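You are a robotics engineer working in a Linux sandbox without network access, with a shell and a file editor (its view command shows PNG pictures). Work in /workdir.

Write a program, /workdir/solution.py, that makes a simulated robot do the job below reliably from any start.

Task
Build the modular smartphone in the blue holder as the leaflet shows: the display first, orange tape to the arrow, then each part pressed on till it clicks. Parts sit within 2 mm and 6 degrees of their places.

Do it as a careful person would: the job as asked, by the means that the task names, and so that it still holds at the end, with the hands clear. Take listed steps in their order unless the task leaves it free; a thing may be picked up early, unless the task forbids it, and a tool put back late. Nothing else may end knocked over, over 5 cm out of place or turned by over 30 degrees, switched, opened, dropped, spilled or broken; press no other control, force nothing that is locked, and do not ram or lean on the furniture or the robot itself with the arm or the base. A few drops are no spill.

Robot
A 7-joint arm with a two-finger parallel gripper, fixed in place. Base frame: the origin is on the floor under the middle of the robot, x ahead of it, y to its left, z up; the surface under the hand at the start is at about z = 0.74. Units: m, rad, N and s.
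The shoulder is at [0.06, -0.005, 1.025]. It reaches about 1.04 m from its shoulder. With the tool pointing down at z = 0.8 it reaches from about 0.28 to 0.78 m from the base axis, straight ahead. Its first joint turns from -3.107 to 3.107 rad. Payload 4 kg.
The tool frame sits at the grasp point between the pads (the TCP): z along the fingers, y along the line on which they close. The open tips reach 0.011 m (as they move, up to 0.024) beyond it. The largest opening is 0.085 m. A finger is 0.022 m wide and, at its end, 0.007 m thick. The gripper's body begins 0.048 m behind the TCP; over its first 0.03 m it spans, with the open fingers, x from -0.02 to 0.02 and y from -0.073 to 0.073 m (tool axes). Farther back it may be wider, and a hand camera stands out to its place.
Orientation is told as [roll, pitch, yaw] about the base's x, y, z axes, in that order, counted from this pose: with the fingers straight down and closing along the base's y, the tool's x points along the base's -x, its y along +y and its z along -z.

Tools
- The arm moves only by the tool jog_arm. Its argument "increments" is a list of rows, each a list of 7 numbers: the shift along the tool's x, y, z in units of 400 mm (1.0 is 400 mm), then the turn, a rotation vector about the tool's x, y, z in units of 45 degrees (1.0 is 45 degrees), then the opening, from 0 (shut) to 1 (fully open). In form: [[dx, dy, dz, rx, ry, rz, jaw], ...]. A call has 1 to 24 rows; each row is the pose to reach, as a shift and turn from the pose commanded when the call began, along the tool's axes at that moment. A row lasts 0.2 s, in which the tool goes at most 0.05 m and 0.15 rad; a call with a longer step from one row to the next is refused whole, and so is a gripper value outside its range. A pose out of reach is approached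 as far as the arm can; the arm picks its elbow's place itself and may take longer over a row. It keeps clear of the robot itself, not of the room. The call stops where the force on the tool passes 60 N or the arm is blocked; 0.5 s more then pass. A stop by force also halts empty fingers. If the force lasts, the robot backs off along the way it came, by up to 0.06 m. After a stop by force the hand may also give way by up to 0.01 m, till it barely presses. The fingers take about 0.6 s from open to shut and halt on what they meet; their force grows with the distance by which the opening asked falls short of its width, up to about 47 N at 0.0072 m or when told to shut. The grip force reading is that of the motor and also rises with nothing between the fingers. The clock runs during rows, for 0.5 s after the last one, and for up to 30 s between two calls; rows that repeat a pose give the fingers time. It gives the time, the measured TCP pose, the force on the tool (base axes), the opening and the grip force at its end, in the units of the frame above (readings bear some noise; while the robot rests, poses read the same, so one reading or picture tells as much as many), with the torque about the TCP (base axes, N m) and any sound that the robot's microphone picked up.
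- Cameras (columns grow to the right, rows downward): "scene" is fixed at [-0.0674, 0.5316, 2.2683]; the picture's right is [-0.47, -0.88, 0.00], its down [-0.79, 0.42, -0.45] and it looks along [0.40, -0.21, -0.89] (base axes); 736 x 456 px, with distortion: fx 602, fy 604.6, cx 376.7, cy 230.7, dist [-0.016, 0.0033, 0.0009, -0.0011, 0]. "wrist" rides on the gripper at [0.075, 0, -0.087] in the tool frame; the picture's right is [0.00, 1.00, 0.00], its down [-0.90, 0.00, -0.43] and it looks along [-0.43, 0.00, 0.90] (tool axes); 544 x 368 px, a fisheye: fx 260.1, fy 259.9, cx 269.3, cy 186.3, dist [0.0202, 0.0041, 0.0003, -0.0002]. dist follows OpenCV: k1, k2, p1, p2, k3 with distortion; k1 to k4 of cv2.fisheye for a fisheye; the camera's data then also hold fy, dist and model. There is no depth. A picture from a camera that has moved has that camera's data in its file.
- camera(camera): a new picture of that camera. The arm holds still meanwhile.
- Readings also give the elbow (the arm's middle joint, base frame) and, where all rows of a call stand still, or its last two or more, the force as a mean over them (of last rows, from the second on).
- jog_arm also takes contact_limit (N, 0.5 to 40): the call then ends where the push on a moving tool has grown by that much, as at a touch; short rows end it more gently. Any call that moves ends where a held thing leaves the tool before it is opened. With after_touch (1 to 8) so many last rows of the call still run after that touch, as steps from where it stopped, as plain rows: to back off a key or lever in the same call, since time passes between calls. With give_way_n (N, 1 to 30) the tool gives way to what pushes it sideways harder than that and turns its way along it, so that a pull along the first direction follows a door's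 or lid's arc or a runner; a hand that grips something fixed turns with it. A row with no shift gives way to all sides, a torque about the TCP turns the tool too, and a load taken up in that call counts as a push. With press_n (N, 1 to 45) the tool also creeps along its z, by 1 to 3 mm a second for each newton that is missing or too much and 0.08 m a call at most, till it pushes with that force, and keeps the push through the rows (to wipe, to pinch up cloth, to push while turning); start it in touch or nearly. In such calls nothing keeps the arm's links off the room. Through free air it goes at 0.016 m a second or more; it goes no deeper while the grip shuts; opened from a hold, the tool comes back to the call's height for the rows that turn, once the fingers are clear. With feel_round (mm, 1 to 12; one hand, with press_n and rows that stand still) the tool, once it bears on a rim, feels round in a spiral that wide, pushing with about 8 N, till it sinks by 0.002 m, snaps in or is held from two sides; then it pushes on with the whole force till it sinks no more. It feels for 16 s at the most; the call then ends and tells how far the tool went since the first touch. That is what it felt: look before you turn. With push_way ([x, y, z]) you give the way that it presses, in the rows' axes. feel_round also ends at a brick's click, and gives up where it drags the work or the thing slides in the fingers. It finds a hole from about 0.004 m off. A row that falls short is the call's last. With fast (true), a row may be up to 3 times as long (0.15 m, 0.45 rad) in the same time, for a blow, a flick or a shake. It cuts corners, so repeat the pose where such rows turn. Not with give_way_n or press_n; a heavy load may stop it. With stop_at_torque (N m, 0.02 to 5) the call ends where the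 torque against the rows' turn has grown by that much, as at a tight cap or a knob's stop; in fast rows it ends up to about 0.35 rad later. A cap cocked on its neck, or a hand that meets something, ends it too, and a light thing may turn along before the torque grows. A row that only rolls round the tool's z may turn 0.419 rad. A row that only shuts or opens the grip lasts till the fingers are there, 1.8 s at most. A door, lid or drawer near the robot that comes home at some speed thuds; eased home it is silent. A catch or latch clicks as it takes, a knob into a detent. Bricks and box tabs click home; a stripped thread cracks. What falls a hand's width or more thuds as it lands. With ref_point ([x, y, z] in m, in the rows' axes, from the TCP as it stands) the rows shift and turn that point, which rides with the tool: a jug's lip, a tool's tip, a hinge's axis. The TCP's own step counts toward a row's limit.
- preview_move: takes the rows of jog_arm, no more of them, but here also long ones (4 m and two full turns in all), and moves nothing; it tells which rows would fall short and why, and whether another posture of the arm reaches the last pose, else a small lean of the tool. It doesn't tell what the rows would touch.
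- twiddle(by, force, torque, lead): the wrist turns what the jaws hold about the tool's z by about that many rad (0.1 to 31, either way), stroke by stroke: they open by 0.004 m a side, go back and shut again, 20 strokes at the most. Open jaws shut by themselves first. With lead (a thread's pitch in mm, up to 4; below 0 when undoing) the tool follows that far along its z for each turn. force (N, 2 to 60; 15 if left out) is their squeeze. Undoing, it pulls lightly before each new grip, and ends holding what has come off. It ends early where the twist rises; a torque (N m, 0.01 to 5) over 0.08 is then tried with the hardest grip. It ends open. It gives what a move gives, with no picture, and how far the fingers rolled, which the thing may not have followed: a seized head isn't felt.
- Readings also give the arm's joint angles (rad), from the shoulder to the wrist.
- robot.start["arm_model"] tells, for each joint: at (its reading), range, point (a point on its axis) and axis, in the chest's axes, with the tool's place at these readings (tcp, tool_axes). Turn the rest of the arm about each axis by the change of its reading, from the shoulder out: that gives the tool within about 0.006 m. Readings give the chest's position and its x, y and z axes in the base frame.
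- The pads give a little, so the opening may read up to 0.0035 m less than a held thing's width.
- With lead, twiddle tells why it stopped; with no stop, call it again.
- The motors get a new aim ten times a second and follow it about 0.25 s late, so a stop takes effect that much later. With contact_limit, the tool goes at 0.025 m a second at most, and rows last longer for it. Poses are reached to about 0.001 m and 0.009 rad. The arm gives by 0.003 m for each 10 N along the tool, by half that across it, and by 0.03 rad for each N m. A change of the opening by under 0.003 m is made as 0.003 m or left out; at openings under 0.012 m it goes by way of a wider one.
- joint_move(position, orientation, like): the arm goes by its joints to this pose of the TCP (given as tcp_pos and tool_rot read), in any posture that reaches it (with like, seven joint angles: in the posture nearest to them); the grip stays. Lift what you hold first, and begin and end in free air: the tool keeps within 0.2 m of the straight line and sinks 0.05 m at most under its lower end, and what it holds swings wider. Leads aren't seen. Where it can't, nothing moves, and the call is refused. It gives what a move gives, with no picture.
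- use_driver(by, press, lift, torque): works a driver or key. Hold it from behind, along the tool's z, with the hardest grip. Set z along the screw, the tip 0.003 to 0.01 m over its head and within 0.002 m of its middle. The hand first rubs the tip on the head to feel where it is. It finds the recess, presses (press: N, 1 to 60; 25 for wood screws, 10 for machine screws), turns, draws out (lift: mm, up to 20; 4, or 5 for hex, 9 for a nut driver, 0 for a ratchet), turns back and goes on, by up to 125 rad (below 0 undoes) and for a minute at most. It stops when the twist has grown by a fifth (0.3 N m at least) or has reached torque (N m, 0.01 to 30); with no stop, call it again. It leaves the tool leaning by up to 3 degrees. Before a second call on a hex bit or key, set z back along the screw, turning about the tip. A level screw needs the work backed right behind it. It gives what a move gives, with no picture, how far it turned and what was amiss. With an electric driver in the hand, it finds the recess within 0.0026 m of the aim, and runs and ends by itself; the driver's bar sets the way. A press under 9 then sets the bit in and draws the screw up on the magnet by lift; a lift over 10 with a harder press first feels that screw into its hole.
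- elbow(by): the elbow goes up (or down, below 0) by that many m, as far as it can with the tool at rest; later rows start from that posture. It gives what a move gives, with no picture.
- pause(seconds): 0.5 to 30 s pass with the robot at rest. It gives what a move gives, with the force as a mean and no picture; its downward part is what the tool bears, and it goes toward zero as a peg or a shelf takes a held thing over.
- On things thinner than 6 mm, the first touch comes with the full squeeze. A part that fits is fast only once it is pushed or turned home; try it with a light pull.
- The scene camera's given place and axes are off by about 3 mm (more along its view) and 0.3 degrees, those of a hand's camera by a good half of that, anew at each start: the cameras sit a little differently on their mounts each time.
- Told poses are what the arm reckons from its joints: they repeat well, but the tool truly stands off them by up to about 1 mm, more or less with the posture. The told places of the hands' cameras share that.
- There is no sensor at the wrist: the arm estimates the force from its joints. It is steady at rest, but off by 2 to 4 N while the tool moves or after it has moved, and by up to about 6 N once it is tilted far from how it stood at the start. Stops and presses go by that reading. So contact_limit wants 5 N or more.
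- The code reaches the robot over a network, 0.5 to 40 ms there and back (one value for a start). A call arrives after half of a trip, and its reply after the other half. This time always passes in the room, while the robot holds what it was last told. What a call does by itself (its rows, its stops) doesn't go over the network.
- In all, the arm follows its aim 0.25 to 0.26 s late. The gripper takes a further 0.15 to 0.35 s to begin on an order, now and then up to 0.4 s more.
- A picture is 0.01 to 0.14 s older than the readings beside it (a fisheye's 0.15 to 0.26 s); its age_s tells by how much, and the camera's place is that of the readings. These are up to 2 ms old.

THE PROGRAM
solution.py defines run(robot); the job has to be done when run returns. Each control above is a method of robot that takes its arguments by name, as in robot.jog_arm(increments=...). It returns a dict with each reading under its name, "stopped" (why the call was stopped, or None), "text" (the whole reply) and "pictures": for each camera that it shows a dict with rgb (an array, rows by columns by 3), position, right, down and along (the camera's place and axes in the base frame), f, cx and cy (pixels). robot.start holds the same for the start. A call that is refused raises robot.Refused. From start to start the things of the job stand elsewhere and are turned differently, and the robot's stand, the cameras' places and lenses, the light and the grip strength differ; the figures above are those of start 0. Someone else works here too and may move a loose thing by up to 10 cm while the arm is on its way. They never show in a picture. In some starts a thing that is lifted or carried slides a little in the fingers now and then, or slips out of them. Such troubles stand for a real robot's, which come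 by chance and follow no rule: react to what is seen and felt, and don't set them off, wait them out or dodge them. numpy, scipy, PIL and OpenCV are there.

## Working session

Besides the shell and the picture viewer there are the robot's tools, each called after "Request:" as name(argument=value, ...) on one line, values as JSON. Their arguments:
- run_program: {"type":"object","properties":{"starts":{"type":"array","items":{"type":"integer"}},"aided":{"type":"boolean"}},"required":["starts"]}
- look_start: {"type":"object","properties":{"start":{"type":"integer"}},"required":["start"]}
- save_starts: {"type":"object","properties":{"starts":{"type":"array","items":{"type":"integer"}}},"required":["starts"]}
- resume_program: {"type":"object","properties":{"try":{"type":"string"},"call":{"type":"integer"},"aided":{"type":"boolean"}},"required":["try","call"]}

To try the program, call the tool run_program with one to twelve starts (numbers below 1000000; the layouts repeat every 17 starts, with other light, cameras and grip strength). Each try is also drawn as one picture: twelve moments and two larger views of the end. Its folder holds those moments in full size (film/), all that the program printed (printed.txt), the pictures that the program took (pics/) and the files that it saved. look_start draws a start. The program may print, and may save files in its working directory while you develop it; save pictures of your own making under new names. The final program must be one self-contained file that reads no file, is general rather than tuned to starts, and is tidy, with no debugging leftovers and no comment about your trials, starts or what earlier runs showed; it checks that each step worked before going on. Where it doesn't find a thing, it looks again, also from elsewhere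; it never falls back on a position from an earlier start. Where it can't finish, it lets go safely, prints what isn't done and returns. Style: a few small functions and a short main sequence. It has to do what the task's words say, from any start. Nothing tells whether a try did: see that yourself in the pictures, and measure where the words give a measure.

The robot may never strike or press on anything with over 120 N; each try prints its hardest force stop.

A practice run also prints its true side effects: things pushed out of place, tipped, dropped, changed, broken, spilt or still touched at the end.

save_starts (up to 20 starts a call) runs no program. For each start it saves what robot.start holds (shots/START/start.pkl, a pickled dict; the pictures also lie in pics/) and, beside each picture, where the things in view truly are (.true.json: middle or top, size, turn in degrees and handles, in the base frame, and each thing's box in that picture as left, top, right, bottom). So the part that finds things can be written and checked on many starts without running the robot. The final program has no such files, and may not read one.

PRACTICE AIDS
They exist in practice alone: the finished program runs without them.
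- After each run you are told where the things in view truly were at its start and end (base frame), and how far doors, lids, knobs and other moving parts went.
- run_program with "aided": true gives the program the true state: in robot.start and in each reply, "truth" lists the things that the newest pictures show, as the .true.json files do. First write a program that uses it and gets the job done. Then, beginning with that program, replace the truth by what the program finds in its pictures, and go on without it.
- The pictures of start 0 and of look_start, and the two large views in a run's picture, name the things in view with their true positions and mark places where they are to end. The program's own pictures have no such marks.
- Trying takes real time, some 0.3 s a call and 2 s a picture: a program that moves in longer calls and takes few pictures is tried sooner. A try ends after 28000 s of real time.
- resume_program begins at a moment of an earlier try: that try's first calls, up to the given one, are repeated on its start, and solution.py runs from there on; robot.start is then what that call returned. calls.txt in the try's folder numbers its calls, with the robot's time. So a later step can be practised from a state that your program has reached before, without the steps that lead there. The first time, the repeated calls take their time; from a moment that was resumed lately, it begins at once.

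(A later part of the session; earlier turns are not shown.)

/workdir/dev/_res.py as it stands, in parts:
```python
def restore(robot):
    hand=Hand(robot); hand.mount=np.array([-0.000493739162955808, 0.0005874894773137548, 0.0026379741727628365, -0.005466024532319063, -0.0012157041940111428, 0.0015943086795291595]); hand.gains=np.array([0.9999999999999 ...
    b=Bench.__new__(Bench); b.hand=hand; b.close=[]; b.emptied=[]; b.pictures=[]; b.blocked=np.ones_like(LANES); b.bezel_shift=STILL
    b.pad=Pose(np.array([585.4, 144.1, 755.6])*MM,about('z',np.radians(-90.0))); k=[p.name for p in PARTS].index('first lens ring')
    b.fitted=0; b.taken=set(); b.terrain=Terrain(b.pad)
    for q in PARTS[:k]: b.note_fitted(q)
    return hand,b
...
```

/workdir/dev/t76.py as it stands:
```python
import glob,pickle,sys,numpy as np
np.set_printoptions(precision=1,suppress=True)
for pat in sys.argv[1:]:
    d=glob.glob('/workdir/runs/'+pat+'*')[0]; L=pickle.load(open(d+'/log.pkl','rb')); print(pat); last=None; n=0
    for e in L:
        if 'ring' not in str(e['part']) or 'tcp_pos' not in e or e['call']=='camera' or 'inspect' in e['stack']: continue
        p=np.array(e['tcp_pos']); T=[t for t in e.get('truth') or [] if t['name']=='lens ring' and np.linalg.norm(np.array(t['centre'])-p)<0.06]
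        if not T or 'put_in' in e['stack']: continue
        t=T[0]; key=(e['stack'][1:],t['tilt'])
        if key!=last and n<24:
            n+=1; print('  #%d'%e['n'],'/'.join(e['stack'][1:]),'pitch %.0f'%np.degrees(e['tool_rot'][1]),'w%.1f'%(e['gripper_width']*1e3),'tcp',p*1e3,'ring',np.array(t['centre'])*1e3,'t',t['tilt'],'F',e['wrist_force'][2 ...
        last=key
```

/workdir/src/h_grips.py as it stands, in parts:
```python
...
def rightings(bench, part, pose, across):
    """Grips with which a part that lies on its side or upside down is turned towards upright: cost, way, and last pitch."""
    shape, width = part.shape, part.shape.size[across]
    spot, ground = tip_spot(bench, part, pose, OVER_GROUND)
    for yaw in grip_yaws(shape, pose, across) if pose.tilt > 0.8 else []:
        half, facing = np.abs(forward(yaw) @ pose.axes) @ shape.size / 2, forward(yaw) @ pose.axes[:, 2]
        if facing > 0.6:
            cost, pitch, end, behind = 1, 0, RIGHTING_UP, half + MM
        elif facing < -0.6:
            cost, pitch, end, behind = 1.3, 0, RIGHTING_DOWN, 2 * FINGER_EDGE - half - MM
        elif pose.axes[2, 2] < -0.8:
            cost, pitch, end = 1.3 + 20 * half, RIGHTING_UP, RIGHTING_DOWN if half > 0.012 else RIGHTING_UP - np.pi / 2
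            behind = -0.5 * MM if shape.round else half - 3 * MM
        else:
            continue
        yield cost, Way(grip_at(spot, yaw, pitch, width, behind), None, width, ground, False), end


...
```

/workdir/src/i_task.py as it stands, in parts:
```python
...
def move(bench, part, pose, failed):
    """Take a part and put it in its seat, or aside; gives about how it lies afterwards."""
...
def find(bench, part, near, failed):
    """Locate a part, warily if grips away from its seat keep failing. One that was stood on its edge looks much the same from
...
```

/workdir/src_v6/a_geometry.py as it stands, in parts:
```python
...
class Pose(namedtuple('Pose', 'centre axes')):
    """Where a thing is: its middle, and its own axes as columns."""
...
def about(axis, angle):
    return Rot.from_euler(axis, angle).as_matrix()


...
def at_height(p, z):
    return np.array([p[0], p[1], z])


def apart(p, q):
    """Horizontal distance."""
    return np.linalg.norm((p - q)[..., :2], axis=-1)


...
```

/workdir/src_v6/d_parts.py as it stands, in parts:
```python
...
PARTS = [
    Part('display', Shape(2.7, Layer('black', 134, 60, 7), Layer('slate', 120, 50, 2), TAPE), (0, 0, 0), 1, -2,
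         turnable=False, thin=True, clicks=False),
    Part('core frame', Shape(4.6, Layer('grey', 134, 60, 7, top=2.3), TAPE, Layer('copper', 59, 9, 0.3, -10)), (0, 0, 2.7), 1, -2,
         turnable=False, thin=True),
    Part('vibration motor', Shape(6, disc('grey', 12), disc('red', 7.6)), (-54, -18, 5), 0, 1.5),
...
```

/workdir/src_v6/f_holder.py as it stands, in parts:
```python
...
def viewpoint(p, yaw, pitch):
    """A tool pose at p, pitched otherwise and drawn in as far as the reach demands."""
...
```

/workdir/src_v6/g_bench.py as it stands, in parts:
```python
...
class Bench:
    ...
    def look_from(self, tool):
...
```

Request:
resume_program(try="056_start103", call=937, aided=true)

```text
start 103: the program ran to its end; ended at 1315 s after 136 calls; force stops 0; side effects: none; picture: runs/058_start103/film.png
truly, at the start (base frame, m): display module middle [0.468, 0.382, 0.753], turned -89.0 degrees; core frame middle [0.563, 0.383, 0.754], turned -89.0 degrees; speaker module middle [0.458, 0.006, 0.755], turned -82.0 degrees; charging port module middle [0.465, -0.046, 0.755], turned -82.0 degrees; vibration motor middle [0.472, -0.097, 0.755], turned -82.0 degrees; module bracket middle [0.653, -0.124, 0.754], turned -82.0 degrees; logic board middle [0.47, 0.268, 0.753], turned -89.0 degrees; processor shield middle [0.48, -0.149, 0.754], turned -82.0 degrees; radio shield middle [0.512, 0.013, 0.754], turned -82.0 degrees; sim holder middle [0.52, -0.038, 0.754], turned -82.0 degrees; wide camera middle [0.527, -0.09, 0.754], turned -82.0 degrees; zoom camera middle [0.534, -0.141, 0.754], turned -82.0 degrees; earpiece module middle [0.567, 0.021, 0.754], turned -82.0 degrees; slim battery middle [0.565, 0.269, 0.755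], turned -89.0 degrees; charging coil middle [0.66, 0.271, 0.754], turned -89.0 degrees; teal back shell middle [0.658, 0.385, 0.755], turned -89.0 degrees
truly, at the end (base frame, m): display module middle [0.585, 0.145, 0.757], turned -90.0 degrees; core frame middle [0.585, 0.145, 0.761], turned -90.0 degrees; wide camera middle [0.602, 0.089, 0.766], turned -90.0 degrees; zoom camera middle [0.586, 0.089, 0.766], turned -90.0 degrees; teal back shell middle [0.585, 0.145, 0.766], turned -90.0 degrees; camera bezel middle [0.594, 0.09, 0.773], turned -90.0 degrees; lens ring middle [0.686, 0.085, 0.742], turned -94.0 degrees; lens ring middle [0.455, 0.092, 0.742], turned 102.0 degrees; module parts board middle [0.563, -0.058, 0.748], turned -82.0 degrees; housing parts board middle [0.563, 0.343, 0.749], turned -89.0 degrees; phone leaflet middle [0.836, 0.205, 0.873], turned -87.0 degrees; spares board middle [0.56, -0.325, 0.749], turned -90.0 degrees
calls 136 snaps 0 pops 0 last lens ring real 123 cpu 15
```

```bash
cd /workdir && sed -i 's/n<24/n<60/' dev/t76.py; python3 dev/t76.py 058; grep -E 'inspect|plan' runs/058*/trace.txt | cut -c1-150
```

```text
058
  #17  pitch 57 w22.0 tcp [513.1  92.  787.9] ring [516. 106. 742.] t 180 F -0.8
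  #20 press pitch 57 w22.0 tcp [513.7  91.5 763.7] ring [516. 106. 742.] t 180 F -0.6
  #24  pitch 57 w22.0 tcp [513.1  92.7 763.5] ring [516. 106. 742.] t 180 F -0.9
  #55 press pitch 57 w21.3 tcp [507.2 128.7 762.8] ring [519. 122. 742.] t 180 F 0.4
  #59  pitch 57 w13.3 tcp [508.4 129.1 762.5] ring [519. 122. 742.] t 178 F 0.4
  #61  pitch 0 w13.3 tcp [480.5 141.9 813.8] ring [472. 147. 792.] t 123 F -1.4
  #63  pitch -33 w12.9 tcp [451.4 153.3 813.5] ring [470. 145. 800.] t 90 F 0.5
  #71  pitch -33 w12.9 tcp [451.7 153.5 768.2] ring [470. 145. 755.] t 89 F 1.1
  #74  pitch -33 w27.0 tcp [451.7 153.6 766.8] ring [470. 145. 747.] t 82 F 0.9
  #96 press pitch 0 w21.3 tcp [464.  147.4 764.3] ring [470. 145. 747.] t 82 F -1.7
  #101  pitch -0 w21.3 tcp [463.3 147.4 764.3] ring [470. 145. 747.] t 82 F -1.4
  #111  pitch 57 w13.3 tcp [452.2  84.9 809.1] ring [455.  96. 794.] t 139 F -2.1
  #124  pitch 57 w27.4 tcp [452.1  84.5 762.2] ring [455.  92. 742.] t 180 F -1.3
  inspect #4 at [516. 105. 742.] -> 0.76 [516.3 104.7 742.4] y-11.9 t180 err [ 0.3 -1.3  0.4] y2.1 (tilt 180)
  plan [513, 91, 763]@[57, 258] -> [457, 153, 767]@[-33, 335] w14 ASIDE roll 0 bite 6.9
  inspect #33 at [516. 105. 742.] -> 0.76 [520.1 121.3 742.3] y105.1 t180 err [ 1.1 -0.7  0.3] y-69.9 (tilt 180)
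  plan [508, 128, 763]@[57, 150] -> [452, 153, 767]@[-33, 335] w14 ASIDE roll 0 bite 6.9
  inspect #75 at [470. 144. 752.] -> 0.63 [470.5 143.8 746.5] y104.6 t99 err [ 0.5 -1.2 -0.5] y18.6 (tilt 82)
  plan [464, 147, 764]@[0, 336] -> [452, 84, 763]@[57, 254] w14 ASIDE roll 0 bite 12.6
  inspect #125 at [455.  94. 747.] -> 0.76 [455.5  90.6 742.1] y-80.0 t180 err [ 0.5 -1.4  0.1] y-2.0 (tilt 180)
```

```bash
cd /workdir && sed -i 's/behind = -0.5 \* MM if shape.round else half - 3 \* MM/behind = -1.5 * MM if shape.round else half - 3 * MM/' src/h_grips.py && cat > dev/body.py <<'E'
VAR={'end':None}
_right=rightings
def rightings(bench,part,pose,across):
    for cost,way,end in _right(bench,part,pose,across):
        yield cost,way,(np.radians(VAR['end']) if pose.axes[2,2]<-0.8 else end)
def _run(robot):
    hand,b=restore(robot); part=PARTS[-2]; ST['part']='lens ring'
    robot.camera(camera='scene')
    b.pictures=[b.look_from(viewpoint(at_height(b.pad.centre+[-0.2,0,0],0.87),np.pi,0.3))]
    near=Pose(np.array([0.516,0.1046,0.742]),np.eye(3)); res=[]
    def truth(p):
        T=[t for t in ST['truth'] if t['name']=='lens ring']
        return min(T,key=lambda t:apart(np.array(t['centre']),p)) if T else None
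    prev=None
    for k in range(34):
        ST['n0']=ST['n']
        pose=find(b,part,near,[])
        t=truth(pose.centre)
        if prev: res.append('%s->%s(%.0f)'%(prev,t['tilt'] if t else '?',apart(pose.centre,near.centre)*1e3))
        VAR['end']=(-33,-47,-26)[k%3]
        if pose.tilt<0.5: pose=Pose(pose.centre,about('x',np.pi))
        F=[]; near=move(b,part,pose,F)
        prev='%s:%s%s'%(VAR['end'] if pose.tilt>2.5 else 'edge',t['tilt'] if t else '?','!' if F else '')
    print(' '.join(sorted(res)))
E
python3 dev/mkres.py 056_start103 937 dev/body.py && ./mk.sh dev/_res.py
```

```text
1517 solution.py
```

Request:
resume_program(try="056_start103", call=937, aided=true)

```text
start 103: the program ran to its end; ended at 3252 s after 1465 calls; force stops 0; side effects: none; picture: runs/059_start103/film.png
truly, at the start (base frame, m): display module middle [0.468, 0.382, 0.753], turned -89.0 degrees; core frame middle [0.563, 0.383, 0.754], turned -89.0 degrees; speaker module middle [0.458, 0.006, 0.755], turned -82.0 degrees; charging port module middle [0.465, -0.046, 0.755], turned -82.0 degrees; vibration motor middle [0.472, -0.097, 0.755], turned -82.0 degrees; module bracket middle [0.653, -0.124, 0.754], turned -82.0 degrees; logic board middle [0.47, 0.268, 0.753], turned -89.0 degrees; processor shield middle [0.48, -0.149, 0.754], turned -82.0 degrees; radio shield middle [0.512, 0.013, 0.754], turned -82.0 degrees; sim holder middle [0.52, -0.038, 0.754], turned -82.0 degrees; wide camera middle [0.527, -0.09, 0.754], turned -82.0 degrees; zoom camera middle [0.534, -0.141, 0.754], turned -82.0 degrees; earpiece module middle [0.567, 0.021, 0.754], turned -82.0 degrees; slim battery middle [0.565, 0.269, 0.755], turned -89.0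 degrees; charging coil middle [0.66, 0.271, 0.754], turned -89.0 degrees; teal back shell middle [0.658, 0.385, 0.755], turned -89.0 degrees
truly, at the end (base frame, m): display module middle [0.585, 0.145, 0.757], turned -90.0 degrees; core frame middle [0.585, 0.145, 0.761], turned -90.0 degrees; teal back shell middle [0.585, 0.145, 0.766], turned -90.0 degrees; camera bezel middle [0.594, 0.09, 0.773], turned -90.0 degrees; lens ring middle [0.686, 0.085, 0.742], turned -94.0 degrees; lens ring middle [0.474, 0.143, 0.742], turned -138.0 degrees; module parts board middle [0.563, -0.058, 0.748], turned -82.0 degrees; housing parts board middle [0.563, 0.343, 0.749], turned -89.0 degrees; phone leaflet middle [0.836, 0.205, 0.873], turned -87.0 degrees; direction pad middle [0.48, 0.545, 0.753], turned -90.0 degrees; pink game button middle [0.535, 0.545, 0.753], turned -90.0 degrees; teal thumb cap middle [0.59, 0.545, 0.751], turned -90.0 degrees
-26:0->0(37) -26:0->180(13) -26:0->180(14) -26:0->90(8) -26:0->?(14) -26:180->82(1) -26:180->82(1) -26:?->180(12) -26:?->180(7) -26:?->82(1) -26:?->82(2) -33:0->180(16) -33:180->0(10) -33:180->0(11) -33:180->82(0) -33:180->82(6) -33:180->?(10) -33:?->82(5) -47:0->0(10) -47:0->0(12) -47:0->180(13) -47:0->?(11) -47:0->?(12) -47:180->180(15) -47:180->?(17) -47:?->?(15) edge:82->0(2) edge:82->0(2) edge:82->0(2) edge:82->0(2) edge:82->0(3) edge:82->0(3) edge:90->180(2)
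calls 1465 snaps 0 pops 0 last lens ring real 1284 cpu 136
```

```bash
cd /workdir && cat mk.sh && wc -l src/*.py && cat src/i_task.py
```

```text
#!/bin/bash
cd /workdir
if [ "$1" = final ]; then cat src/[a-z]_*.py > solution.py; else cat src/[a-z]_*.py dev/wrap.py $1 > solution.py; fi
python3 -c "import ast;ast.parse(open('solution.py').read())"; wc -l solution.py
  113 src/a_geometry.py
  136 src/b_pictures.py
  260 src/c_shapes.py
   44 src/d_parts.py
  159 src/e_hand.py
   83 src/f_holder.py
  270 src/g_bench.py
  173 src/h_grips.py
  164 src/i_task.py
 1402 total
# ---------------------------------------------------------------- fitting the parts

ATTEMPTS = 36
SNAP_FORCE, RING_FORCE = 47, 34
STOPPING_WAY = 0.025


def take(bench, part, pose, way):
    """Grip a part, feeling for the ground first if that is close under the fingertips. Gives how far the tool is then off the
    planned grip, or None if the fingers could not get round the part or don't hold it."""
    hand, goal, up = bench.hand, way.take, upward(way.take)
    hand.opening = way.width + 8 * MM
    lowest, lowest_open = (goal.place(hand_hull(opening))[:, 2].min() for opening in (way.width, hand.opening))
    over = goal.moved(up * (max(pose.centre[2] + part.shape.half_height(pose.axes), LOOSE_TOP) + 4 * MM - lowest))
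    if not bench.travel(Pose(at_height(over.centre, max(TRAVEL, over.centre[2])), over.axes)):
        return None
    hand.go(over.moved(UP * 2 * MM), step=0.012)
    hand.settle(over)
    if not hand.go(goal.moved(up * MM), step=1.2 * MM, contact_limit=7):
        if bite(part.shape, pose, hand.pose, way.width) < MM:
            return None
        hand.go(hand.pose.moved(up * MM))
    error = 0
    if lowest - way.ground < 2 * MM:
        error = hand.press(goal.moved(up * (way.ground - lowest_open)), 5, deepest=2.5 * MM)
        error = error if error > -2.5 * MM else -0.5 * MM
    hand.settle(goal.moved(up * error))
    hand.set_opening(way.width - (4 if part.thin else 8) * MM)
    if hand.holds(way.width):
        return Pose(hand.pose.within(goal.moved(up * min(error, 0.5 * MM))).centre * [1, 0, 1], np.eye(3))


def carry(bench, part, held, way):
    """Bring the held part, low over the bench, to just over where it is put; False if it was lost on the way."""
    hand = bench.hand
    corners = np.vstack([held.place(box(part.shape.size)), hand_hull(way.width)])
    shares = np.linspace(0, 1, 5) if np.linalg.norm(way.take.turn_to(way.put)) > 0.3 else [1]
    leans = product(np.linspace(tool_angles(way.take), tool_angles(way.put), 9), shares)
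    hang = max(-(corners @ tool_axes(angles * share)[2]).min() for angles, share in leans)
    height = bench.pad.centre[2] + max(0.018, part.seat[2] * MM + 0.008) + hang
    now = hand.pose
    stages = [(Pose(at_height(now.centre, max(height, now.centre[2] + 0.008)), now.axes), 0.012),
              (Pose(at_height(way.put.centre, height), way.put.axes), 0.02), (way.put.moved(UP * 0.008), 0.005)]
    for goal, step in stages:
        arrived = bench.travel(goal, step)
        if not hand.holds(way.width):
            return False
        if not arrived:
            raise Unfinished(f'the arm could not bring the {part.name} to its place')
    hand.settle(way.put.moved(UP * 0.0075))
    return hand.holds(way.width)


def release(hand, more=6 * MM):
    hand.set_opening(hand.reply['gripper_width'] + more)
    hand.rise(TRAVEL)


def press_home(bench, part):
    """Press the part that lies in its seat with the shut fingertips; a lens ring has to be worked in."""
    hand, seat = bench.hand, bench.seat(part)
    top = seat.centre + UP * (part.shape.layers[0].top * MM - part.shape.size[2] / 2)
    holds = grid(seat.yaw + np.array([0, np.pi]), np.arange(0, 0.5, 0.1))
    if part.shape is RING:
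        holds = [(np.pi - STROKES * STROKE_TURN / 2, 0)]
    goals = [grip_at(top, yaw, pitch, 0, centred(pitch, 0.2 * MM)) for yaw, pitch in holds]
    goal = min(goals, key=lambda tool: bench.risk(tool, 0) - tool.tilt + 0.01 * np.linalg.norm(hand.pose.turn_to(tool)))
    hand.opening = 0
    hand.travel(Pose(at_height(goal.centre, TRAVEL), goal.axes))
    hand.go(goal.moved(UP * 0.01), step=0.01)
    hand.settle(goal.moved(UP * 0.007))
    snaps = hand.snaps
    if hand.press(goal, 6) < 4 * MM and hand.snaps == snaps:
        if part.shape is RING:
            hand.work_in(goal, RING_FORCE)
        else:
            hand.press(goal, SNAP_FORCE + 3)
    hand.rise(TRAVEL)


def put_in(bench, part, way):
    """Lower the held part into its seat and press it home. One that would slip in the jaws is let go before it is pressed,
    and a lens ring is left to be looked at first."""
    hand, snaps = bench.hand, bench.hand.snaps
    slips = part.thin or part.shape.round
    height = hand.press(way.put, 5, deepest=MM)
    if not slips and hand.snaps == snaps and hand.holds(way.width):
        hand.press(way.put, SNAP_FORCE if height < ON_RIM else 12, deepest=MM)
    release(hand)
    if slips and part.shape is not RING and part.clicks and hand.snaps == snaps and height < ON_RIM:
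        press_home(bench, part)


def move(bench, part, pose, failed):
    """Take a part and put it in its seat, or aside; gives about how it lies afterwards."""
    hand, way = bench.hand, plan(bench, part, pose, failed)
    failed.append(way)
    offset = take(bench, part, pose, way)
    if offset is None:
        release(hand)
        return pose
    bench.note_taken(part, pose)
    held, way = pose.within(way.take.carrying(offset)), way._replace(put=way.put.carrying(offset))
    if not carry(bench, part, held, way):
        lost = hand.pose.carrying(held)
        release(hand)
        return lost.moved((pose.centre - lost.centre) * STOPPING_WAY / max(STOPPING_WAY, apart(pose.centre, lost.centre)))
    failed.clear()
    if way.seats:
        put_in(bench, part, way)
    else:
        hand.press(way.put.moved(UP * MM), 4, deepest=0)
        release(hand, 0.014)
    return way.put.carrying(held)


def find(bench, part, near, failed):
    """Locate a part, warily if grips away from its seat keep failing. One that was stood on its edge looks much the same from
    both sides, so it faces as it was put."""
    pose = bench.locate(part, near, len(failed) > 1 and apart(near.centre, bench.seat(part).centre) > 0.012)
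    if near and abs(pose.axes[2, 2]) < 0.5 and pose.axes[:, 2] @ near.axes[:, 2] < -0.5:
        return pose.moved(STILL, UP * np.pi)
    return pose


def install(bench, part):
    """Fit a part, from wherever it lies, till it is heard to click or, if it has no catch, seen to sit. One that sits is
    pressed, and set in anew if that fails. If something is heard to pop out, the parts before it are pressed again too."""
    hand, near, failed, pressed = bench.hand, None, [], False
    clicks, pops = hand.clicks, hand.pops
    for _ in range(ATTEMPTS):
        pose = find(bench, part, near, failed)
        if part.shape is RING and apart(pose.centre, bench.seat(part).centre) < 0.01:
            bench.measure_bezel()
        pressed = bench.sits(part, pose) and not pressed
        if pressed and not part.clicks:
            return
        near = pose if pressed else move(bench, part, pose, failed)
        for loose in PARTS[bench.fitted:0:-1][:3 if hand.pops > pops else 1] if pressed else []:
            if hand.clicks <= clicks:
                press_home(bench, loose)
        if hand.clicks > clicks:
            return
    raise Unfinished(f'the {part.name} could not be fitted')


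def put_down(hand):
    """Lower whatever the hand holds till it touches something, and let go."""
    if hand.reply['grasp_force'] > 4 and hand.reply['gripper_width'] > 3 * MM:
        hand.go(Pose(at_height(hand.pose.centre, TABLE), hand.pose.axes), step=2 * MM, contact_limit=7)
    release(hand)


def run(robot):
    hand, bench = Hand(robot), None
    try:
        bench = Bench(hand)
        for part in PARTS:
            install(bench, part)
            bench.note_fitted(part)
    except (Unfinished, robot.Refused) as problem:
        print(f'Stopped: {problem}. Not fitted:', ', '.join(part.name for part in PARTS[bench.fitted if bench else 0:]))
    put_down(hand)
    hand.rise(0.9)
```

```bash
cd /workdir && cat dev/wrap.py && cat dev/sm.py
```

```text
# ================================================================ development tracing
import pickle, time, traceback, functools
np.set_printoptions(suppress=True, precision=1, linewidth=220)
NAMES=['display module','core frame','vibration motor','charging port module','speaker module','module bracket','logic board','sim holder','radio shield','processor shield','earpiece module','zoom camera','wide camera','slim battery','charging coil','teal back shell','camera bezel','lens ring','lens ring']
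CAP=500
LOG=[]; OUT=[]; STACK=[]; ST={'truth':[], 'part':None, 'n':0}
def say(*a): OUT.append(' '.join(str(x) for x in a))
class Proxy:
    def __init__(s, r): s.r=r; s.start=r.start; s.Refused=r.Refused
    def __getattr__(s, name):
        def call(**kw):
            if ST['n']>5000 or ST['n']-ST.get('n0',0)>(2000 if 'ring' in str(ST['part']) else CAP): raise RuntimeError('cap')
            rep=getattr(s.r,name)(**kw); ST['n']+=1
            e={k:v for k,v in rep.items() if k not in('pictures','text')}
            e.update(call=name,kw=kw,stack=tuple(STACK),part=ST['part'],n=ST['n'])
            if name=='camera':
                c=rep['pictures'][kw['camera']]; e['cam']=dict(c,rgb=cv2.imencode('.png',c['rgb'])[1]); ST['truth']=rep.get('truth') or []
                h=ST.get('hand')
                if h: e.update(mount=h.mount.copy(),gains=h.gains,width=h.reply['gripper_width'])
            if rep.get('stopped') or rep.get('heard'): say('     #%d'%ST['n'],'/'.join(STACK[-3:]),'t=%.0f'%rep['time_s'],rep.get('stopped') or '',rep.get('heard') or '',np.array(rep['tcp_pos'])*1e3,rep['wrist_force'])
            LOG.append(e); return rep
        return call
def fp(p): return '%s y%.1f t%.0f'%(p.centre*1e3,np.degrees(p.yaw),np.degrees(p.tilt))
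def vs_truth(part,p):
    name=NAMES[[q.name for q in PARTS].index(part.name)]
    T=[t for t in ST['truth'] if t['name']==name]
    if not T or p is None: return ''
    t=min(T,key=lambda t:apart(np.array(t['centre']),p.centre))
    return 'err %s y%.1f (tilt %s)'%((p.centre-t['centre'])*1e3,np.degrees(wrap(p.yaw-np.radians(t['yaw']),np.pi if part.turnable else 2*np.pi)),t['tilt'])
def trace(owner,name,show=None):
    get=(lambda:owner[name]) if isinstance(owner,dict) else (lambda:getattr(owner,name))
    try: f=get()
    except (KeyError,AttributeError): return
    @functools.wraps(f)
    def g(*a,**k):
        STACK.append(name); n0=ST['n']
        if name=='install': ST['part']=a[1].name; ST['n0']=ST['n']; say('==',a[1].name,'#%d'%ST['n'],'t=%.0f'%a[0].hand.reply['time_s'])
        try: r=f(*a,**k)
        finally: STACK.pop()
        if show:
            try: say('  '+' '*len(STACK)+name,show(r,n0,*a,**k))
            except Exception as e: say('trace error',name,repr(e))
        return r
    if isinstance(owner,dict): owner[name]=g
    else: setattr(owner,name,g)
def show_press(r,n0,h,goal,force,**k):
    L=[e for e in LOG if e['n']>n0 and 'tcp_pos' in e]; off=np.mean(h.offsets,0)
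    return 'F%s -> %s | '%(force,r if not isinstance(r,float) else round(r*1e3,1))+' '.join('%s%d'%((np.array(e['tcp_pos'])+off-goal.centre)*1e3,e['wrist_force'][2]) for e in L[-4:]).replace('[ ','[').replace('  ',' ')
G=globals()
def ang(t): return '%s@%s'%((t.centre*1e3).round(0).astype(int).tolist(),np.degrees(tool_angles(t))[1:].round(0).astype(int).tolist())
trace(G,'calibrate',lambda r,n0,h,ho:'%s mount %s %s'%(fp(r),h.mount[:3]*1e3,np.degrees(h.mount[3:]).round(2).tolist()))
trace(Bench,'inspect',lambda r,n0,b,part,p,*a,**k:'#%d at %s -> %.2f '%(n0,(p*1e3).round(0),r[0])+(fp(r[1])+' '+vs_truth(part,r[1]) if r[1] else ''))
trace(Bench,'rival_mark',lambda r,n0,*a:'%.2f'%r)
trace(Bench,'survey',lambda r,n0,b,*a,**k:'')
trace(G,'plan',lambda r,n0,*a:'%s -> %s w%.0f %s'%(ang(r.take),ang(r.put),r.width*1e3,'' if r.seats else 'ASIDE roll %.0f bite %.1f'%(np.degrees(np.arcsin(r.take.axes[2,1])),bite(a[1].shape,a[2],r.take,r.width)*1e3)))
trace(G,'take',lambda r,n0,b,part,pose,way:'%s e %s w %.1f F %.0f'%(r is not None,(b.hand.pose.centre-way.take.centre)*1e3,b.hand.reply['gripper_width']*1e3,b.hand.reply['grasp_force']))
def ring_truth(p):
    T=[t for t in LOG[-1].get('truth') or ST['truth'] if t['name']=='lens ring' and apart(np.array(t['centre']),p)<0.006]
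    return [(t['yaw'],t['tilt'],t['centre'][2]) for t in T]
def show_work(r,n0,h,goal,force):
    L=[e for e in LOG if e['n']>n0 and 'increments' in e['kw'] and len(e['kw']['increments'])==12]; off=np.mean(h.offsets,0)
    return 'strokes %d snaps %d | '%(len(L),h.snaps)+' '.join('%s%d'%((np.array(e['tcp_pos'])+off-goal.centre)*1e3,e['wrist_force'][2]) for e in L[::8]+L[-1:]).replace('[ ','[').replace('  ',' ')+' %s'%ring_truth(goal.centre)
trace(Hand,'work_in',show_work)
trace(Bench,'measure_bezel',lambda r,n0,b:'%s'%(b.bezel_shift*1e3))
trace(G,'correct_aim',lambda r,n0,b,part,pose:'%s ring %s true %s'%(b.aim*1e3,(pose.centre-b.seat(part).centre)*1e3,[t['yaw'] for t in ST['truth'] if t['name']=='lens ring' and apart(np.array(t['centre']),pose.centre)<0.005]))
trace(Hand,'unwind',lambda r,n0,h:'#%d'%n0)
trace(G,'carry',lambda r,n0,b,*a,**k:'%s w %.1f F %.0f'%(r,b.hand.reply['gripper_width']*1e3,b.hand.reply['grasp_force']))
trace(Hand,'press',show_press)
for _n in('install','release','press_home','put_in','find_holder'): trace(G,_n)
_init=Hand.__init__
def _i(s,r): _init(s,r); ST['hand']=s
Hand.__init__=_i
#EXTRA
_run=run
def run(robot):
    t0=time.time(); c0=time.process_time()
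    try: _run(Proxy(robot))
    except Exception: say(traceback.format_exc()); print('EXC',traceback.format_exc()[-300:])
    finally:
        open('trace.txt','w').write('\n'.join(OUT)+'\n'); pickle.dump(LOG,open('log.pkl','wb'))
        print('calls',ST['n'],'snaps',ST['hand'].snaps,'pops',ST['hand'].pops,'last',ST['part'],'real %.0f cpu %.0f'%(time.time()-t0,time.process_time()-c0))
# summary per part: attempts
import sys,glob,re
for d in sorted(glob.glob('/workdir/runs/'+sys.argv[1]+'*')):
    out=[]; 
    for blk in open(d+'/trace.txt').read().split('== ')[1:]:
        name=blk[:blk.index('#')].strip(); n=int(re.search(r'#(\d+)',blk)[1])
        ins=blk.count(' inspect '); tf=blk.count('take False'); cf=blk.count('carry False'); pl=blk.count(' plan '); asd=blk.count('ASIDE'); sv=blk.count('survey'); uw=blk.count('unwind'); pr=len(re.findall(r'press F(47|50)',blk)); f60=blk.count('60 N')
        if pl>1 or ins>1+(name=='display') or sv or uw or pr>1 or f60: out.append('%s#%d(%s)'%(name.replace(' lens','').split()[0],n,' '.join('%s%d'%(k,v) for k,v in dict(ins=ins,plan=pl,tf=tf,cf=cf,aside=asd,surv=sv,unw=uw,hard=pr,F60=f60).items() if v)))
    print(d.split('/')[-1],' '.join(out))
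```

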